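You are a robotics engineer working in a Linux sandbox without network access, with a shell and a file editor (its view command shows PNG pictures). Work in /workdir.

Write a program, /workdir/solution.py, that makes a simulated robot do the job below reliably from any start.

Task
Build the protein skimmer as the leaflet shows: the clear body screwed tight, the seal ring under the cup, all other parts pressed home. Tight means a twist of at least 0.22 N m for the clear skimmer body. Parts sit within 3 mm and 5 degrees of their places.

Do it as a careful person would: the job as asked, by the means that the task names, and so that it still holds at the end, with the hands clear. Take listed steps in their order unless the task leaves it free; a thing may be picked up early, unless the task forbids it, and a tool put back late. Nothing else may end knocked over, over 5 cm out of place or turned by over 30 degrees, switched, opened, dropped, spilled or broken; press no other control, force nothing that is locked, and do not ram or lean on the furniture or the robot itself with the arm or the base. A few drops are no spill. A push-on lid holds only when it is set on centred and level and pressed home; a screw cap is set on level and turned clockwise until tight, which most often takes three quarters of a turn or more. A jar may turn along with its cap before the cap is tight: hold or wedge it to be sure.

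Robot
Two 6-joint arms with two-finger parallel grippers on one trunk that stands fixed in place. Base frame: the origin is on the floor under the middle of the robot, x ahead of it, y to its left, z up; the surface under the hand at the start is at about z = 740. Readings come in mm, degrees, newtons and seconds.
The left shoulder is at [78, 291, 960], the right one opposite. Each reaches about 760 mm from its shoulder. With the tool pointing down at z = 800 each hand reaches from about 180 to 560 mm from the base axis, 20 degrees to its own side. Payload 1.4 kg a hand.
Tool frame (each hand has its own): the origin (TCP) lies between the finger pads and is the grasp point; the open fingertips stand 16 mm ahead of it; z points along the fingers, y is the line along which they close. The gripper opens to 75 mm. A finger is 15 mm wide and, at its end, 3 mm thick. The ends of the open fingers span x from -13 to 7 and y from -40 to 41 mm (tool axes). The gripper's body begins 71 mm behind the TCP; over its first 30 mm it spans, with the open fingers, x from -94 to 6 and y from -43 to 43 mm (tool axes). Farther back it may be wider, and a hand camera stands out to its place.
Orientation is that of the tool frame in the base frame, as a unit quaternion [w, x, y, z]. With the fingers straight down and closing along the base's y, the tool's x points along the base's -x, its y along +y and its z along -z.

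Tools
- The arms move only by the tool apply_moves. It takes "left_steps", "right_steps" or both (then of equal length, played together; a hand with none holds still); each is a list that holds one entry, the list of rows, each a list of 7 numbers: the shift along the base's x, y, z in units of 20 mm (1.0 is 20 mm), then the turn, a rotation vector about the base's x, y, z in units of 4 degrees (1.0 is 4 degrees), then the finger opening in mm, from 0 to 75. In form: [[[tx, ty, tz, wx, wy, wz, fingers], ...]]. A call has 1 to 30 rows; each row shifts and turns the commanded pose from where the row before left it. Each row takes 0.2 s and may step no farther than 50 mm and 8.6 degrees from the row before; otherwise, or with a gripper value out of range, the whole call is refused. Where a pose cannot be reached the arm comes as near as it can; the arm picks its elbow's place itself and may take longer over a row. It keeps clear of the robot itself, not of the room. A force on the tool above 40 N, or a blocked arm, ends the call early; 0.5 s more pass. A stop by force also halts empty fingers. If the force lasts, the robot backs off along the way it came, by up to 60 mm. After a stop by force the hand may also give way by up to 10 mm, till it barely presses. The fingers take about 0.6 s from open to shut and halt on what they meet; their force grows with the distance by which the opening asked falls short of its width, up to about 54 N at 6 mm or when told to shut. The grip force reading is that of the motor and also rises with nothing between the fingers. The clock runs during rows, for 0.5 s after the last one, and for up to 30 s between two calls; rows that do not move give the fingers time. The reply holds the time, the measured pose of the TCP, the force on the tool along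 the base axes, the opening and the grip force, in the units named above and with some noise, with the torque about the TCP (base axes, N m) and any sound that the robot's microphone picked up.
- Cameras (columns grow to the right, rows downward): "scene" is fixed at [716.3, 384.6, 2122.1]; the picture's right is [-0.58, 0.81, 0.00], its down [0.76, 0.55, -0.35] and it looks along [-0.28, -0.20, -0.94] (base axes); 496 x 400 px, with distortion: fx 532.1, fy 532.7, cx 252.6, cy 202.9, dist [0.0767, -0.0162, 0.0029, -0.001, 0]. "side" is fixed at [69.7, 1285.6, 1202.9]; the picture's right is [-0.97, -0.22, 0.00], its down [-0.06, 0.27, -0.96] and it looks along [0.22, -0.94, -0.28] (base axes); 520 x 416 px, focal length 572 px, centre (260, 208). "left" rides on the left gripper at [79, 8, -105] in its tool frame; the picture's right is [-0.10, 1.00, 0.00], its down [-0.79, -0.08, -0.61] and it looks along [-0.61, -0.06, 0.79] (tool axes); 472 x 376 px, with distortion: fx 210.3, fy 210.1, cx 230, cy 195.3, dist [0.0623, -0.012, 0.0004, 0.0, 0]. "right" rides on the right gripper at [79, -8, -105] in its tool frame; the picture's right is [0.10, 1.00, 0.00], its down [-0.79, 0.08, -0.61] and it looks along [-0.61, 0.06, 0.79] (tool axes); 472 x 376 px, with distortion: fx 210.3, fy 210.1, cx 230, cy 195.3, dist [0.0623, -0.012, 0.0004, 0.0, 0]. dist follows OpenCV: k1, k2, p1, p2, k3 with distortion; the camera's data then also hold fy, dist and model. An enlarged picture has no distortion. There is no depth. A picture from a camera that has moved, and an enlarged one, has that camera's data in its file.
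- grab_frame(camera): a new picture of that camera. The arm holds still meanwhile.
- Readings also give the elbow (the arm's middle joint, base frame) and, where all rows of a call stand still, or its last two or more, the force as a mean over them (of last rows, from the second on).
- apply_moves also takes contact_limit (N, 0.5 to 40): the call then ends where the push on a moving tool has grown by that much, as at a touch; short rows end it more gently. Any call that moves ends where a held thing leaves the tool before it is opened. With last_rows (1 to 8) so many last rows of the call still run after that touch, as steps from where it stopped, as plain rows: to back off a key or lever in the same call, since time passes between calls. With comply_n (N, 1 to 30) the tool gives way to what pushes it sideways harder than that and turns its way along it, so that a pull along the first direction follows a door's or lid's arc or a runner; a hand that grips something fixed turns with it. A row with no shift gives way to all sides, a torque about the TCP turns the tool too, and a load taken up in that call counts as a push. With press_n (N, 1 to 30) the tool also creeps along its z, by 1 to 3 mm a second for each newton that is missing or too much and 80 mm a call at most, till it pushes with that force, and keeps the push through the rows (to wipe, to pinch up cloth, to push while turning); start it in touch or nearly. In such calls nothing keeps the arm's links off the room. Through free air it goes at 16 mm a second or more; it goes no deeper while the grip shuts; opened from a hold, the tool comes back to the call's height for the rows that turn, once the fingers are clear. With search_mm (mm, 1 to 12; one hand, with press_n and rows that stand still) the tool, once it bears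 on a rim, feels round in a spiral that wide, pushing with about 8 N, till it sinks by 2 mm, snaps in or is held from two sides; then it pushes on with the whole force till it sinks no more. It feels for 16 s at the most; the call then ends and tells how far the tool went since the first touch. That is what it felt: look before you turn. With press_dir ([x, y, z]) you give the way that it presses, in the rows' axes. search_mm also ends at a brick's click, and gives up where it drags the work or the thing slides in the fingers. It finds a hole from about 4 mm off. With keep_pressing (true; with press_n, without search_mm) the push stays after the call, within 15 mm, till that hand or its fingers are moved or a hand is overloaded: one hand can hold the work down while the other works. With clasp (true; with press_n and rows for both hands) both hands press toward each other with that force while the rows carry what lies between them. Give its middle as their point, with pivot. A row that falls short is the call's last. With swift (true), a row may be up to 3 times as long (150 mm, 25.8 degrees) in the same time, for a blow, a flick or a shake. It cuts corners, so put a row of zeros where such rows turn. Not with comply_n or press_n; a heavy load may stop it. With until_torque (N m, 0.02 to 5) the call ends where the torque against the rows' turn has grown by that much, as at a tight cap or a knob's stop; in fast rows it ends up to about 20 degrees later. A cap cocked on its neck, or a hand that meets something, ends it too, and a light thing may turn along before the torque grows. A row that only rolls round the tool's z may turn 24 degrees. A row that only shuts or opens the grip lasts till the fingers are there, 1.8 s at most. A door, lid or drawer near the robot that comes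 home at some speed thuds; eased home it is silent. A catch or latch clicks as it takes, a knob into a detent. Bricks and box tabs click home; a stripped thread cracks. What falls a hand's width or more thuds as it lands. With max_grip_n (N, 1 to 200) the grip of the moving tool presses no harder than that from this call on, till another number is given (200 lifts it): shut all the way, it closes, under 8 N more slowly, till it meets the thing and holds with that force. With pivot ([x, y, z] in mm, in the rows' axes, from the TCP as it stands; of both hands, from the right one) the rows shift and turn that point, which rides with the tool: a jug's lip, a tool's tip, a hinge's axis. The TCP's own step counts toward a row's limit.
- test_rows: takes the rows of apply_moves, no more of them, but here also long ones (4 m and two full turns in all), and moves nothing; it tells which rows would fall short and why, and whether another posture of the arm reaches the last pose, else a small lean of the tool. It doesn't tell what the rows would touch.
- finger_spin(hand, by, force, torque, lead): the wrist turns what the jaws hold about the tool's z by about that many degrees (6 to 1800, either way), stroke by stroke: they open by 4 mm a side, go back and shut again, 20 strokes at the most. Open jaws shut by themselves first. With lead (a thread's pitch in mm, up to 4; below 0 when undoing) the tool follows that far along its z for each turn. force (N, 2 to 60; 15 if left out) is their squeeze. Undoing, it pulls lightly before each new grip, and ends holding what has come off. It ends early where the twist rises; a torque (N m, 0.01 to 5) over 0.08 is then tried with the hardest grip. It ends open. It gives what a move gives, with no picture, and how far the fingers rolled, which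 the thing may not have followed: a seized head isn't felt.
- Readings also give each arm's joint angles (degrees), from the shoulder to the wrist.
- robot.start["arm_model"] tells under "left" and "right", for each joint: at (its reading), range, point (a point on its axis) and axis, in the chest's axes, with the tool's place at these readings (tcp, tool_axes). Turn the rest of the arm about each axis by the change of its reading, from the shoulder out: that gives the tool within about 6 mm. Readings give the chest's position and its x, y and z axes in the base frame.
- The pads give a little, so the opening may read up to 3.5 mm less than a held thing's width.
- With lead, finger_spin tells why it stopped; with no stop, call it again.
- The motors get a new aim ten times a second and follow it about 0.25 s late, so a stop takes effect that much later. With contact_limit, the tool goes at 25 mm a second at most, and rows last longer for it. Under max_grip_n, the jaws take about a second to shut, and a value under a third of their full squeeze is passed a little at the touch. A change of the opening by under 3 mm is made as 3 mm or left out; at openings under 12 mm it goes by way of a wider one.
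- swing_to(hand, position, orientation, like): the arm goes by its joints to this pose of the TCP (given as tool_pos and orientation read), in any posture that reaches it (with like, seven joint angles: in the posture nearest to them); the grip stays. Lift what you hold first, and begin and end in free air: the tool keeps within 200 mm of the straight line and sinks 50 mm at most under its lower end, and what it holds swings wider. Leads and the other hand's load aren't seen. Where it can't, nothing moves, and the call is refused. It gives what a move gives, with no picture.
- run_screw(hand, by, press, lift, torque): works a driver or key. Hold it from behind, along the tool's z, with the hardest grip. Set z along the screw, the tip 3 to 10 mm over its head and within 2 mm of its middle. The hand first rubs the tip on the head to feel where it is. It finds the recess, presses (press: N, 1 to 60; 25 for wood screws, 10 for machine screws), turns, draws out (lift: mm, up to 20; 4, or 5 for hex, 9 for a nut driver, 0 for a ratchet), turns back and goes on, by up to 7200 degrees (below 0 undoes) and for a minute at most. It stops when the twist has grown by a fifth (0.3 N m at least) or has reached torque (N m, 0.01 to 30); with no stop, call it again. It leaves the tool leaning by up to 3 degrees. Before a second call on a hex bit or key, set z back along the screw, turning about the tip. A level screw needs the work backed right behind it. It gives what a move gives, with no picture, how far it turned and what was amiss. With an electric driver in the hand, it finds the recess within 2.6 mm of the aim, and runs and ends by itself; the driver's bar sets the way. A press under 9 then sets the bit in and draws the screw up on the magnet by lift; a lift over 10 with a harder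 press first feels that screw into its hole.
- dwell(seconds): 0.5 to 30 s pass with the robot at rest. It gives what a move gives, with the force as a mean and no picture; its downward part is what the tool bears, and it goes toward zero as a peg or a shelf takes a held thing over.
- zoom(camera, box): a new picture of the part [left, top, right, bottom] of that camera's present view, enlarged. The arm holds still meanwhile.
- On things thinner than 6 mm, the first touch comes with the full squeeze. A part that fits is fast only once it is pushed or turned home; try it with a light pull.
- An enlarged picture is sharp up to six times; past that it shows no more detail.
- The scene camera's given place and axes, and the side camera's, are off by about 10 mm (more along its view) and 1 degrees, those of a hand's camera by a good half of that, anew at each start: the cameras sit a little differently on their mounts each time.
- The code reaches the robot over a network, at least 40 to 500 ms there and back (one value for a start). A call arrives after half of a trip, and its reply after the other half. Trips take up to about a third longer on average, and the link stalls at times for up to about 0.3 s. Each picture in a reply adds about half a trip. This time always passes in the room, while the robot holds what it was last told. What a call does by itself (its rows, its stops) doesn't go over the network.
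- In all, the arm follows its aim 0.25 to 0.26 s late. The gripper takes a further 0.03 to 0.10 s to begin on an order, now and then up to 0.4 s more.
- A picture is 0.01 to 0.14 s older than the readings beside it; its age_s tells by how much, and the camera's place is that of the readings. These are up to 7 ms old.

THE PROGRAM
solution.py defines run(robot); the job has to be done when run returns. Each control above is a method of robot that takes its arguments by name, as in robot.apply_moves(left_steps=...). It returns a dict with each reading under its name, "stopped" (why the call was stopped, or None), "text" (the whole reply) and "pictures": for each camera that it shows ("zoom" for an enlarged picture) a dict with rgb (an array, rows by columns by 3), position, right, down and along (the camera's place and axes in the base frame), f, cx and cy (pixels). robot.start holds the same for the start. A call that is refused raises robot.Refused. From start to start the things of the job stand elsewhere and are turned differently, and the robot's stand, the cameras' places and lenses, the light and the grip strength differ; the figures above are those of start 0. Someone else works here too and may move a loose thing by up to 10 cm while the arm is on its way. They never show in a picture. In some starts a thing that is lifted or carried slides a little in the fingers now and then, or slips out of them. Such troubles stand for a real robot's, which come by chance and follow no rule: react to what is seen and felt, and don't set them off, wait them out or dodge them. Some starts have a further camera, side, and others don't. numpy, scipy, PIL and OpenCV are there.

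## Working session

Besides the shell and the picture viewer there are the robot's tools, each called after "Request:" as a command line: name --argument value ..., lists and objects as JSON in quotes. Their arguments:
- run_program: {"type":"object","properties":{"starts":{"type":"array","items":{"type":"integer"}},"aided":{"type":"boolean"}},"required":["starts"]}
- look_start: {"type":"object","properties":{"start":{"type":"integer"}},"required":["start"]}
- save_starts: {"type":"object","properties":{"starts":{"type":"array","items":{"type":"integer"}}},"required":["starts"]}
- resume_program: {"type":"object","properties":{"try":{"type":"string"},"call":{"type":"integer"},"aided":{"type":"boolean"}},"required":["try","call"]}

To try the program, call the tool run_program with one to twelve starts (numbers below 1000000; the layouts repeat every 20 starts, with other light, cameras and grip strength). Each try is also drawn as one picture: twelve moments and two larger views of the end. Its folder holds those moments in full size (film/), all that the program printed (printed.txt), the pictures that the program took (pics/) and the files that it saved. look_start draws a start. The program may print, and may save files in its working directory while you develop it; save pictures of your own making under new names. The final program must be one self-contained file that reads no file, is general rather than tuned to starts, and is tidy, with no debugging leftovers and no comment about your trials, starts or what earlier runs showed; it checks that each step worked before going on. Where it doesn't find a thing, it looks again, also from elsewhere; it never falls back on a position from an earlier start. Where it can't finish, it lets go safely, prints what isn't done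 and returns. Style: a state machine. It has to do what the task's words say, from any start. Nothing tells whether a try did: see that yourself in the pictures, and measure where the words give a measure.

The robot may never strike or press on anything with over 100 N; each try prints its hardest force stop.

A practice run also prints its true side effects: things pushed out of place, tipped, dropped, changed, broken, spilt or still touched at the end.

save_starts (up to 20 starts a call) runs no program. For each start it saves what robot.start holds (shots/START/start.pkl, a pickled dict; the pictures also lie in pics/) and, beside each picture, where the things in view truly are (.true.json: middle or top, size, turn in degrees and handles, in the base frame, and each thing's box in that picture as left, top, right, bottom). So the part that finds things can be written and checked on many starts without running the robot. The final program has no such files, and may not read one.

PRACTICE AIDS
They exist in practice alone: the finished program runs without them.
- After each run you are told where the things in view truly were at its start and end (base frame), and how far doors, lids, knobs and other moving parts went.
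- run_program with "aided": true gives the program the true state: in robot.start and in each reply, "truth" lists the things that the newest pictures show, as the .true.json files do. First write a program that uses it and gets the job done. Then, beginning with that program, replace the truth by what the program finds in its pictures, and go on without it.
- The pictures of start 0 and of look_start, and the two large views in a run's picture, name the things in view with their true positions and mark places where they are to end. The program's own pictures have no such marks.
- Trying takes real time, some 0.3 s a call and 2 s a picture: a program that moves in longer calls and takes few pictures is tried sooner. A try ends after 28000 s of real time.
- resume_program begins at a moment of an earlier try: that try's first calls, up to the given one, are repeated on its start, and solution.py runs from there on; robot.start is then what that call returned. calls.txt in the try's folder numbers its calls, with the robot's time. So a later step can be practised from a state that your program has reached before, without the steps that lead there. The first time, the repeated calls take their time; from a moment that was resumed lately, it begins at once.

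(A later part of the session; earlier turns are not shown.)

```bash
cd /workdir && wc -l src/*.py && cat src/j_job.py
```

```text
   209 src/a_geom.py
   202 src/b_solids.py
   103 src/c_shapes.py
   215 src/d_vision.py
   160 src/e_search.py
   204 src/f_belief.py
   185 src/g_arm.py
   165 src/h_eyes.py
   336 src/i_plan.py
   519 src/j_job.py
   132 src/z_dev.py
  2430 total
# ------------------------------------------------------------------ the job

SEARCH_ORDER = ("leaflet", "base", "holder", "ring", "tube", "body", "muffler", "lid", "plate", "knob", "cup", "pipe")
IN_HOLDER = {"ring": (RING_X, 0, 19), "tube": (TUBE_X, 0, 10)}
LOOKOUTS = ((290, 250, -15, 0), (350, 130, -85, 10), (340, 330, 35, 5), (330, 200, -20, 25))  # x, y, facing, lean
FAR_LOOKOUTS = ((420, 440, 15, 10), (440, 200, -15, 15), (280, 480, 60, 5), (250, 60, -70, 0))
PUSHES = (10, 17, 24, 30, 34)  # N
SCREW_PUSH, TIGHTEN_PUSHES = 10.0, (18.0, 24.0, 30.0)  # N; they keep the base from turning along
FIRM, TIGHT = 0.33, 0.42  # N m as read, which includes up to 0.08 of friction in the wrist
MOST_TRIES, MOST_STROKES = 14, 16  # for one step of the leaflet


class Assembly:
    """The state machine. Each state is a method that returns the next one; Trouble leads to `recover`.

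    survey > calibrate > explore > choose > reach > close_in > grasp
    grasp > set_down > choose                        to turn a part or to pass it to the other arm
    grasp > line_up > press or slip_on > release > choose
    grasp > line_up > set_on > screw <> regrip > tighten > release > choose
    choose > finish
    """

    def __init__(self, robot):
        self.robot = robot
        belief = Belief()
        self.parts = {name: Part(belief, name) for name in SHAPES}
        self.arms = {side: Arm(robot, belief, side) for side in SHOULDER}
        self.eyes = Eyes(robot, belief, self.parts, self.arms)
        self.planner = Planner(self.parts, self.arms)
        self.todo = list(SEATS)
        self.tally = collections.Counter()  # of tries, troubles, pushes and strokes in the present step
        self.calibrated = self.sited = False
        self.part, self.arm, self.helper, self.move = self.parts["base"], self.arms["left"], None, None

    def run(self, state=None):
        state = state or self.survey
        while state:
            try:
                state = state()
            except (Trouble, self.robot.Refused) as trouble:
                print(f"{state.__name__}: {trouble}")
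                self.tally.update(("tries", "troubles"))
                state = self.recover if self.tally["tries"] < MOST_TRIES else self.give_up

    # ---- moving

    def go(self, arm, T):
        arm.travel(self.planner.route(arm, arm.linkage.solve(T)))

    def park(self, arm):
        goal = joints(arm.side, tool_pose((150, 520 * arm.sign, 1020), -15 * DEG * arm.sign, 22 * DEG))
        if np.abs(arm.q - goal).max() > 5 * DEG:
            arm.travel(self.planner.route(arm, goal))

    def go_to_lookout(self, arm, x, y, facing, lean):
        self.go(arm, tool_pose((x, y * arm.sign, 1000), facing * DEG * arm.sign, lean * DEG))

    def post_helper(self, tool, rise):
        """The other hand takes up a place from which it sees the joint from the side."""
        helper, seat = self.planner.other(self.arm), SEATS[self.part.name]
        mouth = self.seat(seat.mouth)
        marks = at(mouth, heading(np.arange(8) * 45 * DEG) * (seat.radius + 6) + 2 * EZ)
        postures = self.arm.linkage.solve(np.array([tool, shifted(tool, rise * EZ), backed(tool, BACK_OFF)]))
        helper.opening, self.helper = 75.0, None
        for q in self.planner.lookout(helper, mouth[:3, 3], marks, postures):
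            with contextlib.suppress(Trouble):
                helper.travel(self.planner.route(helper, q))
                self.eyes.glance(helper.side)
                self.helper = helper
                return
        self.park(helper)

    def draw_back(self):
        self.arm.glide(backed(self.arm.T, BACK_OFF), step=6.0)

    def bear(self, start, end):
        """Changes the push on the part, along the axis of its seat, from one force to another."""
        goal = self.on_axis()
        forces = np.linspace(start, end, 2 + int(abs(end - start) / 3))[1:]
        self.arm.trace([self.tool_for(goal)] * len(forces), -forces[:, None] * goal[:3, 2], goal[:3, 3])

    # ---- the part and its seat

    def seat(self, height=None):
        """The pose of the part on the axis of its seat: at home, or at a height."""
        seat = SEATS[self.part.name]
        return self.parts[seat.onto].T @ pose((seat.x, 0, seat.home if height is None else height))

    def misfit(self):
        """How far the part is beside the axis of its seat, how far above home, and how far tilted in degrees."""
        local = inv(self.seat()) @ self.part.T
        return vec(norm(local[:2, 3]), local[2, 3], angle_between(local[:3, 2], EZ) / DEG)

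    def entered(self):
        """Whether the part has gone in at the mouth of its seat."""
        seat = SEATS.get(self.part.name)
        return bool(seat) and (np.abs(self.misfit()) < (5, seat.mouth - seat.home - 2.5, 10)).all()

    def aligned(self, goal):
        """The part's pose at a goal; a round part keeps its spin."""
        part = self.part
        return pose(goal[:3, 3], turn_onto(part.axis, goal[:3, 2]) @ part.T[:3, :3]) if part.name in ROUND else goal

    def tool_for(self, goal):
        return self.aligned(goal) @ inv(self.part.local)

    def on_axis(self):
        """The pose on the axis of the seat that is nearest to the part."""
        return self.aligned(self.seat(SEATS[self.part.name].home + self.misfit()[1]))

    # ---- looking

    def watch(self, camera, part):
        """Makes sure that a thing is where it is thought to be."""
        if self.eyes.look(camera, [part])[part.name] == MISSING:
            raise Trouble(f"the {part.name} is not where it was")

    def look_about(self):
        """The working hand takes its bearings, and the scene camera checks on loose things that it misses."""
        for name, result in self.eyes.glance(self.arm.side).items():
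            if result == MISSING and not self.parts[name].parent and not self.tally["troubles"]:
                self.watch("scene", self.parts[name])

    def missing(self):
        return [self.parts[name] for name in SEARCH_ORDER if not self.parts[name].known]

    def seek(self, camera, view):
        """Looks for the missing things: in the holder, on their seats and all over the table."""
        search = Search(view)
        for part in self.missing():
            places = [("holder", IN_HOLDER[part.name])] if part.name in IN_HOLDER else []
            if part is self.part and part.name in self.todo:
                seat = SEATS[part.name]
                places.append((seat.onto, (seat.x, 0, seat.home + 2)))
            if part.known or any(self.eyes.finds_on(camera, part, self.parts[on], place) for on, place in places):
                continue
            if part.name in self.todo or part.name not in SEATS:
                self.eyes.finds_on_table(camera, part, search)
        return search

    def allow_slide(self, shift, turn):
        """The held part may have slid between the pads."""
        T = self.arm.T
        droop = turn if self.move.grasp.out else 0.2 * DEG
        self.part.loosen((shift, 0.1, shift), (droop, turn, 0.2 * DEG), T[:3, :3], at(T, PINCH))

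    def check_load(self):
        """Finds out how the part lies in the fingers."""
        for shift, turn in ((1, 2 * DEG), (3, 9 * DEG)):
            self.allow_slide(shift, turn)
            if self.eyes.look(self.arm.side, [self.arm.fingers, self.part])[self.part.name] != MISSING:
                return

    def measure(self, closely):
        """Looks at the part and its seat with both hands' cameras, and tells whether any sees the part."""
        seat = SEATS[self.part.name]
        onto = self.parts[seat.onto]
        rim = heading(np.arange(8) * 45 * DEG) * seat.radius
        points = np.vstack([at(self.seat(seat.mouth - 8), rim), at(self.part.T, rim + 8 * EZ), at(self.part.T, rim)])
        if not closely:
            points = np.vstack([at(thing.T, thing.corners()) for thing in (onto, self.part)])
        things = [self.parts["base"]] * (seat.onto != "base") + [onto, self.part]
        seen = [self.eyes.look(arm.side, things, points, 8.0) for arm in (self.arm, self.helper) if arm]
        results = {view[onto.name] for view in seen}
        if MISSING in results and SEEN not in results and not any(view["base"] == SEEN for view in seen):
            raise Trouble(f"the {onto.name} is not where it was")
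        return any(view[self.part.name] == SEEN for view in seen)

    # ---- gripping

    def take_hold(self):
        """Shuts the fingers on the part, which centres it between them."""
        arm, part, grasp = self.arm, self.part, self.move.grasp
        arm.grip(0)
        if not 0.8 * grasp.width - 1.5 < arm.width < grasp.width + 2.5:
            raise Trouble(f"the fingers have missed the {part.name}")
        arm.held, arm.held_width = part, arm.width
        part.hand_over(arm.linkage)
        part.loosen((1, 3, 0.5), 2 * DEG, arm.T[:3, :3], at(arm.T, PINCH))
        jaws = arm.T[:3, 1]
        pinched = at(part.T, EX * grasp.x + EZ * at(inv(part.local), PINCH + EZ * grasp.shallow)[2])
        pinched += jaws * math.copysign(grasp.out, jaws @ (arm.T[:3, 3] - pinched))
        centred = turned(part.T, turn_onto(part.axis, unit(part.axis - jaws * (jaws @ part.axis))), pinched)
        part.pin(shifted(centred, jaws * (jaws @ (arm.T[:3, 3] - pinched))), pinched, (50, 0.4, 50),
                 (0.7 * DEG, 1, 0.7 * DEG), arm.T[:3, :3], arm.linkage)

    def let_go(self, parent):
        self.arm.held = None
        self.part.hand_over(parent)
        self.arm.grip(self.move.grasp.opening)

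    # ---- states: finding things

    def survey(self):
        """With the arms out of the way: makes sure of the known things, and searches for the others."""
        for arm in self.arms.values():
            self.park(arm)
        for name in SEARCH_ORDER:
            part = self.parts[name]
            if part.known and part is not self.arm.held and (name in self.todo or name not in SEATS):
                part.jostle(3, 3 * DEG)
                if self.eyes.look("scene", [part])[name] == MISSING:
                    part.forget()
        self.sited &= self.parts["base"].known
        if self.missing():
            self.planner.near_edge = self.seek("scene", self.eyes.overview("scene")).near_edge()
        return self.explore if self.calibrated else self.calibrate

    def calibrate(self):
        """Each hand looks at its fingers, and at the table from a few postures."""
        for arm in self.arms.values():
            tips = at(arm.T, [(x, y, z) for x, z in ((7, 16), (-40, -25)) for y in (-45, 45)])
            for _ in range(2):
                self.eyes.look(arm.side, [arm.fingers], tips)
            lost = True
            for lookout in LOOKOUTS:
                self.go_to_lookout(arm, *lookout)
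                lost = not self.eyes.glance(arm.side, lost) and lost
            if lost:
                raise Trouble(f"the {arm.side} hand's camera finds nothing")
            self.park(arm)
        self.calibrated = True
        return self.explore

    def explore(self):
        """Searches from elsewhere for what the scene camera has not found: from the side, and by the hands."""
        def complete():
            return all(self.parts[name].known for name in ["base", *self.todo])

        if not complete() and "side" in self.eyes.cameras and self.eyes.glance("side", lost=True):
            self.seek("side", self.eyes.overview("side"))
        for arm in self.arms.values():
            for lookout in LOOKOUTS + FAR_LOOKOUTS:
                if not complete():
                    self.go_to_lookout(arm, *lookout)
                    self.eyes.glance(arm.side)
                    self.seek(arm.side, self.eyes.cameras[arm.side].view())
            self.park(arm)
        return self.choose

    # ---- states: taking a part

    def choose(self):
        """Decides what to move next, with which arm, and where to."""
        if not self.todo:
            return self.finish
        self.tally["tries"] += 1
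        if self.tally["tries"] > MOST_TRIES:
            return self.give_up
        for name in ("base", self.todo[0]):
            if not self.parts[name].known:
                raise Trouble(f"the {name} is nowhere to be seen")
        bare = "plate" in self.todo and self.parts["plate"].parent is not self.parts["base"]
        move = self.planner.base_move(self.todo) if bare and not self.sited else None
        self.sited = move is None
        if self.arm.held:
            return self.line_up if self.sited and self.move.goal is None else self.put_by
        self.part = self.parts["base" if move else self.todo[0]]
        self.move = move or self.planner.next_move(self.part.name)
        self.arm, self.helper = self.arms[self.move.side], None
        return self.reach

    def reach(self):
        """Brings the open fingers around the part, looking at it on the way."""
        arm, part, hold = self.arm, self.part, self.move.hold
        self.park(self.planner.other(arm))
        arm.opening = self.move.grasp.opening
        high = shifted(backed(part.T @ hold, BACK_OFF), LIFT * EZ)
        if joint_room(arm.linkage.solve(high)) > 3 * DEG:
            self.go(arm, high)
            self.look_about()
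            self.watch(arm.side, part)
        self.go(arm, backed(part.T @ hold, BACK_OFF))
        self.watch(arm.side, part)
        goal = backed(part.T @ hold, 26)
        arm.settle(goal, at(goal, PINCH), goal[:3, 2], (2, 3), tries=2)
        self.watch(arm.side, part)
        arm.glide(backed(part.T @ hold, 4), step=3.0)
        return self.close_in

    def close_in(self):
        """Puts the pads right where they are to pinch."""
        arm, part = self.arm, self.part
        for _ in range(3):
            goal = part.T @ self.move.hold
            arm.settle(goal, at(goal, PINCH), goal[:3, 2], (1.3, 1.2))
            self.watch(arm.side, part)
            if (arm.miss(part.T @ self.move.hold, at(goal, PINCH), goal[:3, 2]) < (2.0, 1.8)).all():
                break
        if self.move.grasp.dip:
            arm.glide(shifted(part.T @ self.move.hold, -self.move.grasp.dip * EZ), step=1.0)
        return self.grasp

    def grasp(self):
        """Takes the part and lifts it, unless it is in its seat already."""
        entered = self.entered()
        self.take_hold()
        self.arm.heard = ""
        if entered:
            return self.screw if self.part.name == "body" else self.press
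        self.arm.glide(shifted(self.arm.T, LIFT * EZ), step=5.0)
        self.check_load()
        return self.line_up if self.move.goal is None else self.set_down

    def put_by(self):
        """Finds a place for a part that can't go where it was meant to."""
        self.move = self.planner.lay_by(self.arm, self.move.grasp)
        return self.set_down

    def set_down(self):
        """Stands or lays the part on the table."""
        arm, part, goal = self.arm, self.part, self.move.goal
        cost, tool = self.planner.placing(arm, self.move.grasp, goal, LIFT)
        if cost == np.inf:
            return self.put_by
        self.go(arm, shifted(tool, (LIFT - 5) * EZ))
        self.check_load()
        self.look_about()
        tool = self.tool_for(goal)
        arm.settle(shifted(tool, 10 * EZ), at(goal, middle(part.name)), -EZ, (2, 2))
        arm.glide(shifted(tool, -2 * EZ), step=2.0)
        self.let_go(None)
        self.draw_back()
        self.sited |= part.name == "base"
        part.loosen(2, 3 * DEG, pivot=part.middle)
        part.pin(part.rest_pose(), part.middle, (50, 50, 0.2), (0.2 * DEG, 0.2 * DEG, 1))
        if part.slant > 45:
            part.jostle(8, 6 * DEG)
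            self.eyes.look("scene", [part])
        self.watch(arm.side, part)
        return self.choose

    # ---- states: fitting it

    def line_up(self):
        """Brings the part just over its seat, guided by both hands' cameras."""
        arm, part, seat = self.arm, self.part, SEATS[self.part.name]
        rise = seat.clear - seat.home + HOVER
        cost, tool = self.planner.placing(arm, self.move.grasp, self.seat(seat.home + seat.drop), rise)
        if cost == np.inf:
            return self.put_by
        self.go(arm, shifted(tool, rise * EZ))
        self.check_load()
        self.watch(arm.side, self.parts["base"])
        self.post_helper(tool, rise)
        self.allow_slide(1, 2 * DEG)
        self.measure(False)
        if seat.clear > seat.mouth:
            self.hover(seat.clear + 4, 2.0)
        self.hover(seat.mouth + (6 if seat.drop else 4), 0.8)
        return {"body": self.set_on, "ring": self.slip_on}.get(part.name, self.press)

    def hover(self, height, tolerance):
        """Holds the part on the axis of its seat at a height."""
        arm = self.arm
        for _ in range(4):
            goal = self.seat(height)
            arm.settle(self.tool_for(goal), goal[:3, 3], -goal[:3, 2], (tolerance, 2.5))
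            self.allow_slide(0.3, 0.5 * DEG)
            if not self.measure(True):
                self.check_load()
            goal = self.seat(height)
            if arm.miss(self.tool_for(goal), goal[:3, 3], goal[:3, 2])[0] < 1.3 * tolerance:
                return

    def press(self):
        """Pushes the part home, harder and harder till it snaps in."""
        arm, force = self.arm, 0
        arm.glide(self.tool_for(self.seat()), step=1.5)
        if not self.entered():
            return self.feel
        for more in PUSHES:
            if "snap" in arm.heard:
                break
            self.bear(force, more)
            force = more
        self.bear(force, 0)
        self.tally["pushes"] += 1
        if "snap" not in arm.heard and self.tally["pushes"] < 2:
            raise Trouble(f"the {self.part.name} has not snapped in")
        return self.release

    def feel(self):
        """The part bears on the rim of its seat, so it feels round for the way in."""
        arm = self.arm
        self.bear(0, 0)
        arm.send([joints(arm.side, arm.command)] * 3, press_n=8, search_mm=5, press_dir=[0.0, 0.0, -1.0])
        arm.pin_command()
        if self.misfit()[1] > SEATS[self.part.name].mouth - SEATS[self.part.name].home - 2.5:
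            raise Trouble(f"the {self.part.name} does not go in")
        self.allow_slide(2, 3 * DEG)
        self.part.pin(self.on_axis(), self.part.origin, (0.3, 0.3, 9), 1, other=self.parts["base"])
        return self.press

    def slip_on(self):
        """Lowers the ring till the inner fingertip is on the neck's rim; from there it falls into place."""
        self.arm.glide(self.tool_for(self.seat(SEATS["ring"].mouth)), step=1.0)
        return self.release

    def set_on(self):
        """Lowers the body on to its thread."""
        self.arm.glide(self.tool_for(self.seat(SEATS["body"].home + 4)), step=1.5)
        self.measure(True)
        if not self.entered():
            raise Trouble("the body does not go on to its thread")
        self.park(self.planner.other(self.arm))
        self.helper = None
        return self.screw

    def screw(self):
        """One clockwise stroke, which ends early where the body resists."""
        arm, seat = self.arm, self.on_axis()
        self.tally["strokes"] += 1
        if self.tally["strokes"] > MOST_STROKES:
            raise Trouble("the body does not get tight")
        tools = self.planner.sweep(arm, self.tool_for(seat), seat, -3 * DEG)
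        self.bear(0, SCREW_PUSH)
        for first in range(0, len(tools), 30):
            if not arm.trace(tools[first:first + 30], -SCREW_PUSH * seat[:3, 2], seat[:3, 3], until_torque=0.1):
                arm.pin_command()
                return self.tighten
            if arm.torque @ seat[:3, 2] > 0.25:
                self.bear(SCREW_PUSH, 0)
                return self.tighten
        self.bear(SCREW_PUSH, 0)
        return self.regrip

    def tighten(self):
        """Turns on in small steps, reading the twist after each."""
        arm, seat = self.arm, self.on_axis()
        tools = self.planner.sweep(arm, self.tool_for(seat), seat, -2 * DEG)[1:16]
        push = TIGHTEN_PUSHES[min(self.tally["slack"], 2)]
        self.bear(0, push)
        twists = np.zeros(1)
        for tool in tools:
            arm.trace([tool], -push * seat[:3, 2], seat[:3, 3])
            twists = np.r_[twists, arm.torque @ seat[:3, 2]]
            tight, free = twists[-1] > TIGHT or (twists > FIRM).sum() > 4, len(twists) > 5 and twists.max() < 0.17
            if tight or free:
                self.bear(push, 0)
                return self.release if tight else self.screw if len(tools) > 10 else self.regrip
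        self.bear(push, 0)
        self.tally["slack"] += len(tools) > 10
        return self.regrip

    def regrip(self):
        """The open fingers go back round the body for the next stroke."""
        arm, part, base = self.arm, self.part, self.parts["base"]

        def straight_over():
            spun = azimuth((inv(part.T) @ arm.T)[:3, 0]) + math.pi
            return part.T @ GRASPS["body"][0].hold(spun)

        self.let_go(base)
        part.loosen(3, 2 * DEG)
        part.pin(self.on_axis(), part.origin, (0.2, 0.2, 9), (0.2 * DEG, 0.2 * DEG, 9), other=base)
        base.jostle(1.5, 3 * DEG)
        arm.trace(self.planner.sweep(arm, shifted(straight_over(), 3 * EZ), part.T, 7 * DEG))
        self.measure(False)
        goal = straight_over()
        arm.settle(goal, at(goal, PINCH), goal[:3, 2], (1.2, 1.5))
        self.take_hold()
        return self.screw

    def release(self):
        """Lets go of the part and checks where it sits."""
        part, onto = self.part, self.parts[SEATS[self.part.name].onto]
        self.let_go(onto)
        self.draw_back()
        if SEATS[part.name].drop:
            part.put(self.aligned(self.seat()), onto)
        part.loosen((1, 1, 3), 2 * DEG)
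        self.parts["base"].jostle(1, (3 if part.name == "body" else 0.7) * DEG)
        seen = [self.measure(closely) for closely in (False, True)]
        if not any(seen) or (np.abs(self.misfit()) > ((4, 4, 6) if "snap" in self.arm.heard else (3, 2.5, 5))).any():
            raise Trouble(f"the {part.name} does not sit as it should")
        part.pin(self.aligned(self.seat()), part.origin, 0.3, (0.3 * DEG, 0.3 * DEG, 9), other=onto)
        self.todo.remove(part.name)
        self.tally.clear()
        self.planner.mishaps.clear()
        return self.choose

    # ---- states: trouble and the end

    def recover(self):
        """Gets the working hand clear. It leaves a part that is in its seat, and keeps one that is not."""
        arm, self.helper = self.arm, None
        self.planner.mishaps.append(arm.T)
        for each in self.arms.values():
            each.pin_command()
        if arm.held and self.entered():
            self.let_go(self.parts[SEATS[self.part.name].onto])
            self.part.loosen(1, 2 * DEG)
        elif self.move and not arm.held:
            arm.grip(max(arm.opening, self.move.grasp.opening))
        way_out = self.planner.way_out(arm)
        if way_out is not None:
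            arm.glide(way_out, step=6.0)
        return self.survey

    def give_up(self):
        """Sets down what is held and takes the hands away."""
        with contextlib.suppress(Trouble, self.robot.Refused):
            self.recover()
        for _ in range(3):
            with contextlib.suppress(Trouble, self.robot.Refused):
                if self.arm.held:
                    self.put_by()()
        return self.finish

    def finish(self):
        for arm in self.arms.values():
            with contextlib.suppress(Trouble, self.robot.Refused):
                self.park(arm)
        print("Not fitted: " + ", ".join(self.todo) if self.todo else "The skimmer is built.")


def run(robot):
    Assembly(robot).run()
```

```bash
cd /workdir && cat src/i_plan.py
```

```text
# ------------------------------------------------------------------ planning

PINCH = vec(-1, 0, 8)  # the middle of the finger pads


class Grasp(NamedTuple):
    """Where a part can be pinched."""
    height: float  # on its axis
    width: float  # of what lies between the pads
    shallow: float = 0.0  # how much nearer to the fingertips than the middle of the pads
    dip: float = 0.0  # how much deeper the fingertips then go, unless they meet what the part lies on
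    out: float = 0.0  # how far off the axis, for a part that is taken by its wall
    x: float = 0.0  # where that axis is in the part
    makeshift: bool = False  # good only for moving the part about on the table

    @property
    def opening(self):
        return min(75.0, self.width + 17)

    def hold(self, turn, lean=0.0, sign=1):
        """The tool's pose in the part's frame."""
        pinch = pose(self.x * EX + self.height * EZ) @ spin(2, turn) @ pose(np.multiply.outer(sign * self.out, EY))
        return pinch @ spin(1, math.pi - lean) @ pose(-PINCH - EZ * self.shallow)


class Seat(NamedTuple):
    """Where a part goes. Heights are those of its origin in the frame of the part that takes it."""
    onto: str
    x: float
    home: float
    mouth: float  # where the two first meet
    clear: float  # where it has passed all that it goes over
    radius: float  # of the joint
    drop: float = 0.0  # how far above home it is let go


GRASPS = {
    "base": [Grasp(44, 20), Grasp(37, 28, x=DRAIN_X, makeshift=True), Grasp(60, 18, x=PUMP_X, makeshift=True)],
    "plate": [Grasp(14.5, 18), Grasp(17, 18)],
    "body": [Grasp(130.5, 38), Grasp(132, 38), Grasp(102, 44, makeshift=True), Grasp(72, 66, makeshift=True)],
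    "ring": [Grasp(2, 4.2, shallow=9, dip=4.5, out=22)],
    "cup": [Grasp(46, 59)],
    "lid": [Grasp(20, 13), Grasp(22, 13)],
    "pipe": [Grasp(98, 20)],
    "knob": [Grasp(14, 28), Grasp(18, 28)],
    "tube": [Grasp(80, 7.8, shallow=5, dip=1.5)],
    "muffler": [Grasp(27, 26), Grasp(21, 26, shallow=3.5, makeshift=True)],
}
SEATS = {"plate": Seat("base", 0, 48, 62, 62, 5), "body": Seat("base", 0, 34, 45, 68, 34),
         "ring": Seat("body", 0, 117, 135, 135, 19, 24), "cup": Seat("body", 0, 121, 135, 135, 19),
         "lid": Seat("cup", 0, 55, 61.6, 61.6, 26), "pipe": Seat("base", DRAIN_X, 28, 44, 44, 10),
         "knob": Seat("pipe", 0, 99, 114.4, 114.4, 10), "tube": Seat("base", PUMP_X, 50, 66, 66, 4),
         "muffler": Seat("tube", 0, 86, 100, 100, 4)}
BACK_OFF, LIFT, HOVER = 45.0, 40.0, 16.0


class Move(NamedTuple):
    """An arm takes a part with its tool at `hold` in the part's frame, and brings it to `goal`, or else home."""
    side: str
    grasp: Grasp
    hold: np.ndarray
    goal: Optional[np.ndarray]


def backed(T, distance):
    return T @ pose((0, 0, -distance))


def upright(T):
    """The same pose of a round thing, with its y level."""
    return pose(T[:3, 3]) @ spin(2, azimuth(T[:3, 2]) if T[2, 2] < 0.99 else 0.0) @ spin(1, angle_between(T[:3, 2], EZ))


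def home_pose(name, base):
    """Where a part belongs if the base stands at a pose."""
    if name == "base":
        return base
    return home_pose(SEATS[name].onto, base) @ pose((SEATS[name].x, 0, SEATS[name].home))


class Planner:
    """Chooses grasps, places and ways that the arms can manage without touching anything."""

    def __init__(self, parts, arms):
        self.parts, self.arms = parts, arms
        self.near_edge = 300.0
        self.mishaps = []  # tool poses at which something has gone wrong

    def obstacles(self, *without):
        return [TRUNK] + [part for part in self.parts.values()
                          if part.known and part.name not in without and not isinstance(part.parent, Linkage)]

    def other(self, arm):
        return self.arms["right" if arm.side == "left" else "left"]

    @staticmethod
    def gaps(arm, q, things, opening=None, laden=True, most=60.0):
        """The room that an arm has at each of some joint readings, to the things and to the table."""
        centres, radii = arm.balls(q, opening, laden)
        radii = radii + 4 * (radii > 12.6)
        turret = (norm(centres - SHOULDER[arm.side]) - radii)[..., :-Arm.LINK_BALLS].min(-1) - 85
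        return np.minimum(clearance(centres, radii, things, most), turret), (centres[..., 2] - radii).min(-1) - TABLE

    def effort(self, arm, tools, things, grasp, rise):
        """How awkward each tool pose is to come to, along the fingers and from above; infinite if it can't be."""
        costs = np.full(len(tools), np.inf)
        q = arm.linkage.solve(np.stack([tools, backed(tools, BACK_OFF / 2), backed(tools, BACK_OFF),
                                        shifted(tools, EZ * rise)], 1))
        room = joint_room(q).min(1) / DEG
        fine = np.flatnonzero(room > 2.5)
        if len(fine):
            around, under = (g.min(1) for g in self.gaps(arm, q[fine], things, grasp.opening, False, 16))
            around = np.minimum(around, self.gaps(arm, q[fine, 0], things, grasp.width, False, 16)[0] + 1)
            cost = (np.maximum(10 - room[fine], 0) / 5) ** 2 + (np.maximum(16 - around, 0) / 7) ** 2 \
                + ((q[fine, 0, 4:] / (100 * DEG)) ** 2).sum(1) * 0.5
            costs[fine] = np.where((around > 2.5) & (under > 0.3), cost, np.inf)
        return costs

    def misgivings(self, tools):
        """What speaks against tool poses besides the effort: jaws that are not level, and mishaps nearby."""
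        return 20 * tools[:, 2, 1] ** 2 + sum(1.5 * (gap(tools, T)[0] < 50) * (gap(tools, T)[1] < 25 * DEG)
                                              for T in self.mishaps)

    def stances(self, name, T, things, fitting=False):
        """The ways to hold a part that is at T: for each arm and kind of hold, the cost and the best hold."""
        found, rise, leans = {}, LIFT, range(-170, 181, 10)
        if fitting:
            seat = SEATS[name]
            T, rise = shifted(T, seat.drop * EZ), seat.clear - seat.home + HOVER
            leans = [0] if name == "body" else range(-50, 51, 10)
        for rank, grasp in enumerate(GRASPS[name]):
            if fitting and grasp.makeshift:
                continue
            kinds = np.array(list(itertools.product(leans, (1, -1) if grasp.out else (1,), range(0, 360, 15))))
            tools = (upright(T) if name in ROUND else T) @ grasp.hold(kinds[:, 2] * DEG, kinds[:, 0] * DEG, kinds[:, 1])
            sound = (tools[:, 2, 2] < (0.2 if name == "body" else -0.4)) & (np.abs(tools[:, 2, 1]) < 0.72)
            hand = hand_balls(round(grasp.width + 5))
            sound[sound] = clearance(at(tools[sound], hand[:, :3]), hand[:, 3], [Thing(SHAPES[name], T)], 2) > 1.2
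            kinds, tools = kinds[sound], tools[sound]
            steep = np.arccos(-tools[:, 2, 2].clip(-1, 1)) / ((22 if fitting else 45) * DEG)
            extra = steep ** 2 + self.misgivings(tools) + 0.2 * rank + 1.5 * grasp.makeshift
            for arm in self.arms.values():
                costs = self.effort(arm, tools, things, grasp, rise) + extra
                for k in np.argsort(costs)[:np.isfinite(costs).sum()]:
                    kind = (arm.side, grasp, *kinds[k, :2 if name in ROUND else 3])
                    found.setdefault(kind, (costs[k], inv(T) @ tools[k]))
        return found

    def stages(self, name, things):
        """Poses in which a part can rest at roomy spots: some in easy reach of each arm, some in reach of both."""
        grid = np.stack(np.meshgrid(np.arange(max(self.near_edge + 55, 260), 560, 25), np.arange(-475.0, 480, 25)), -1)
        grid = grid.reshape(-1, 2)
        column = np.stack([np.c_[grid, np.full(len(grid), TABLE + z)] for z in (8, 50, 100)], 1)
        room = np.minimum(clearance(column, 0.0, things, 120), grid[:, 0] - self.near_edge + 30)
        left, right = (norm(grid - shoulder[:2]) for shoulder in SHOULDER.values())
        spots = []
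        for far in (np.abs(left - 320), np.abs(right - 320), np.maximum(left, right) - 380) * 2:
            merit = room - 0.35 * far - sum(200 * (norm(grid - spot) < 70) for spot in spots)
            spots.append(grid[np.where(room > 45, merit, merit - 500).argmax()])
        poses = [resting(name, slant, yaw * DEG, spot) for spot in spots
                 for slant in RESTS[name] if slant < 120
                 for yaw in (range(0, 360, 30) if slant or name not in ROUND else (0,))]
        return [T for T in poses if clearance(at(T, skin(name)[:, :3]), 2.0, things) > 18]

    def next_move(self, name):
        """The first move of the cheapest series of moves that brings a part home."""
        part, things = self.parts[name], self.obstacles(name, "holder" if name == "ring" else None)
        home = self.stances(name, home_pose(name, self.parts["base"].T), things, fitting=True)
        starts = self.stances(name, part.T, things)

        def link(here, there):
            shared = [key for key in here if key in there]
            return min(((3 + here[key][0] + there[key][0], key) for key in shared), default=(np.inf, None))

        best, key = link(starts, home)
        goal = None
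        if best > 7:
            stages = self.stages(name, self.obstacles(name))
            ways = [self.stances(name, T, things) for T in stages]
            rolls = [3.0 * (T[2, 2] < 0.9) for T in stages]
            remaining = [roll + link(way, home)[0] for way, roll in zip(ways, rolls)]
            for _ in range(2):
                onward = sorted(range(len(ways)), key=remaining.__getitem__)[:30]
                remaining = [min([remaining[i]] + [rolls[i] + link(way, ways[k])[0] + remaining[k] for k in onward])
                             for i, way in enumerate(ways)]
            for T, way, rest in zip(stages, ways, remaining):
                cost, first = link(starts, way)
                if cost + rest < best:
                    best, key, goal = cost + rest, first, T
        if key is None:
            raise Trouble(f"there is no way to bring the {name} home")
        self.cost = best
        return Move(*key[:2], starts[key][1], goal)

    def lay_by(self, arm, grasp):
        """A move that sets the held part down as it is held."""
        stages = self.stages(arm.held.name, self.obstacles())
        costs = [self.placing(arm, grasp, T, LIFT)[0] + 3.0 * (T[2, 2] < 0.9) for T in stages]
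        if min(costs, default=np.inf) == np.inf:
            raise Trouble(f"there is no place to set the {arm.held.name} down")
        return Move(arm.side, grasp, inv(arm.held.local), stages[np.argmin(costs)])

    def site_cost(self, site, names):
        """How awkward it is to take these parts, and to fit them, with the base at a site."""
        cost = 0.0
        built = [Thing(SHAPES[name], home_pose(name, site)) for name in ["base", *SEATS] if name not in names]
        for k, name in enumerate(names):
            things = self.obstacles(*(n for n in ["base", *SEATS] if n not in names[k + 1:])) + built
            homes = self.stances(name, home_pose(name, site), things, fitting=True)
            starts = self.stances(name, self.parts[name].T, things)
            direct = min((starts[key][0] + homes[key][0] for key in starts if key in homes), default=np.inf)
            staged = 5 + sum(min((c for c, _ in ways.values()), default=50) for ways in (starts, homes))
            cost += min(direct, staged)
            built.append(Thing(SHAPES[name], home_pose(name, site)))
        return cost

    def base_move(self, names):
        """A move that brings the base to where these parts can be fitted more easily, if that is worth it."""
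        base, things = self.parts["base"], self.obstacles("base")
        sites = np.array([standing(x, y, yaw=yaw * DEG) for x in range(270, 480, 15) for y in range(-200, 201, 20)
                          for yaw in range(0, 360, 15)])
        shell = at(sites, skin("base")[::2, :3])
        inside = shell[..., 0].min(1) > self.near_edge + 15
        sites, shell = sites[inside], shell[inside]
        room = clearance(shell, 0.0, things)
        reach = np.array([norm(sites[:, :2, 3] - shoulder[:2]) for shoulder in SHOULDER.values()])
        rough = (np.maximum(reach - 390, 0) ** 2).sum(0) / 2500 + (np.maximum(reach.min(0) - 390, 0) / 20) ** 2 \
            + ((60 - room) / 25) ** 2 + 1.5 * (1 - sites[:, 1, 0])
        starts = self.stances("base", base.T, things)
        best, move, tried = self.site_cost(base.T, names) - 3, None, []
        for site in sites[np.argsort(np.where(room > 14, rough, np.inf))[:min(300, (room > 14).sum())]]:
            if any(gap(site, other)[0] < 45 and gap(site, other)[1] < 40 * DEG for other in tried):
                continue
            tried.append(site)
            ends = self.stances("base", site, things)
            cost, key = min(((starts[key][0] + ends[key][0], key) for key in starts if key in ends), default=(99, None))
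            cost += self.site_cost(site, names) if key else np.inf
            if cost < best:
                best, move = cost, Move(*key[:2], starts[key][1], site)
            if len(tried) >= (6 if best < 60 else 20):
                break
        self.cost = best
        return move

    def placing(self, arm, grasp, goal, rise):
        """The cost and the best tool pose to bring the held part to a goal; a round part may be spun for it."""
        part = arm.held
        turns = np.arange(0, 360, 5) * DEG if part.name in ROUND else np.zeros(1)
        tools = goal @ spin(2, turns) @ inv(part.local)
        costs = self.effort(arm, tools, self.obstacles(), grasp, rise) + self.misgivings(tools)
        return costs.min(), tools[costs.argmin()]

    def sweep(self, arm, tool, seat, step):
        """Tool poses, a step apart, as far as the arm can turn about a seat's axis; half a turn at most."""
        tools = seat @ spin(2, np.arange(0, math.pi / abs(step)) * step) @ inv(seat) @ tool
        costs = self.effort(arm, tools, self.obstacles("body", "plate"), GRASPS["body"][0], 10.0)
        jumps = np.abs(np.diff(arm.linkage.solve(tools), axis=0)).max(1) > 4 * abs(step)
        blocked = jumps | (costs[1:] > 3.5) & (costs[1:] >= costs[:-1])
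        return tools[:1 + np.r_[blocked, True].argmax()]

    def way_out(self, arm):
        """A tool pose close by that gets an arm clear, if there is one: back along the fingers, or up with a load."""
        tools = [shifted(arm.T, LIFT * EZ), backed(arm.T, BACK_OFF)][::1 if arm.held else -1]
        tools = np.array(tools + [blend(arm.T, T, 0.5) for T in tools])
        q = arm.linkage.solve(tools)
        things = self.obstacles() + [self.other(arm).bulk()]
        least = min(20, *self.gaps(arm, arm.q, things))
        fine = (joint_room(q) > DEG) & (np.minimum(*self.gaps(arm, q, things)) > least)
        return tools[fine.argmax()] if fine.any() else None

    def lookout(self, arm, point, marks, worker_q):
        """Joint readings from which an arm's camera sees marks around a point, across the working camera's view."""
        worker = self.other(arm)
        busy = [worker.bulk(q) for q in worker_q]
        bearing, rise, distance, skew = np.array(list(itertools.product(
            np.arange(0, 360, 15) * DEG, vec(14, 26, 40) * DEG, (220, 290, 380), vec(-25, 0, 25) * DEG))).T
        eyes = point + distance[:, None] * (heading(bearing) * np.cos(rise)[:, None] + EZ * np.sin(rise)[:, None])
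        mount = vec(79, 0, -105)
        q = arm.linkage.solve(tool_pose(eyes, bearing + math.pi + skew, 72 * DEG - rise) @ pose(-mount))
        fine = np.flatnonzero(joint_room(q) > 4 * DEG)
        around, under = self.gaps(arm, q[fine], self.obstacles() + busy, 75)
        fine = fine[np.minimum(around, under) > 35]
        own = at(worker.linkage.chain(worker_q[0])[0], mount) - point
        costs = 2 * np.cos(bearing - azimuth(own)) ** 2 + distance / 200 + rise + np.abs(skew)
        fingers = Thing(worker.fingers.shape, worker.linkage.chain(worker_q[0])[0])
        centres, radii = worker.balls(worker_q[0], laden=False)
        hiding = self.obstacles() + [fingers, Thing([Balls(centres[radii > 12.6], radii[radii > 12.6])], np.eye(4))]
        fine = fine[np.argsort(costs[fine])[:60]]
        for k in fine:
            costs[k] += 8 * np.mean(cast(hiding, eyes[k], unit(marks - eyes[k]))[0] < norm(marks - eyes[k]) - 2)
        return q[fine[np.argsort(costs[fine])[:3]]]

    def route(self, arm, goal):
        """Joint readings by way of which an arm comes to a goal with room to spare."""
        things = self.obstacles() + [self.other(arm).bulk()]
        ends = np.array([arm.q, goal])
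        nodes = list(ends)
        for q in ends:
            T = arm.linkage.chain(q)[0]
            inward = unit((SHOULDER[arm.side] - T[:3, 3]) * LEVEL)
            nodes += [arm.linkage.solve(shifted(T, EZ * up + inward * back))
                      for up, back in ((50, 0), (110, 0), (40, 90), (120, 80), (200, 50), (220, 150))]
        for yaw in np.linspace(*ends[:, 0], 4):
            nodes += [arm.linkage.solve(tool_pose(SHOULDER[arm.side] + heading(yaw) * out + EZ * up, yaw, lean * DEG))
                      for out, up, lean in ((200, 40, 0), (260, 140, 25), (380, 190, 55))]
        nodes = np.array(nodes)
        nodes[2:] = nodes[2:].clip(JOINT_LOW + 5 * DEG, JOINT_HIGH - 5 * DEG)
        apart = norm((nodes[:, None] - nodes) * vec(420, 420, 360, 240, 190, 90))
        at_ends = np.minimum(*self.gaps(arm, ends, things))

        def price(a, b):
            q = np.linspace(nodes[a], nodes[b], 2 + int(apart[a, b] / 18))
            room = np.minimum(*self.gaps(arm, q, things))
            from_ends = norm((q[:, None] - ends) * vec(420, 420, 360, 240, 190, 90))
            if (room < np.minimum((at_ends - 3 + 0.1 * from_ends).min(1), 24)).any():
                return np.inf
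            return 40 + apart[a, b] * (1 + np.mean((np.maximum(45 - room, 0) / 15) ** 2))

        queue, done = [(0.0, 0.0, [0], True)], set()
        while queue:
            _, spent, path, priced = heapq.heappop(queue)
            node = path[-1]
            if node in done:
                continue
            if not priced:
                spent += price(path[-2], node)
                if np.isfinite(spent):
                    heapq.heappush(queue, (spent + apart[node, 1], spent, path, True))
            elif node == 1:
                return nodes[path[1:]]
            else:
                done.add(node)
                for onward in set(range(len(nodes))) - done:
                    guess = spent + 40 + apart[node, onward] + apart[onward, 1]
                    heapq.heappush(queue, (guess, spent, path + [onward], False))
        raise Trouble(f"there is no free way for the {arm.side} arm")
```

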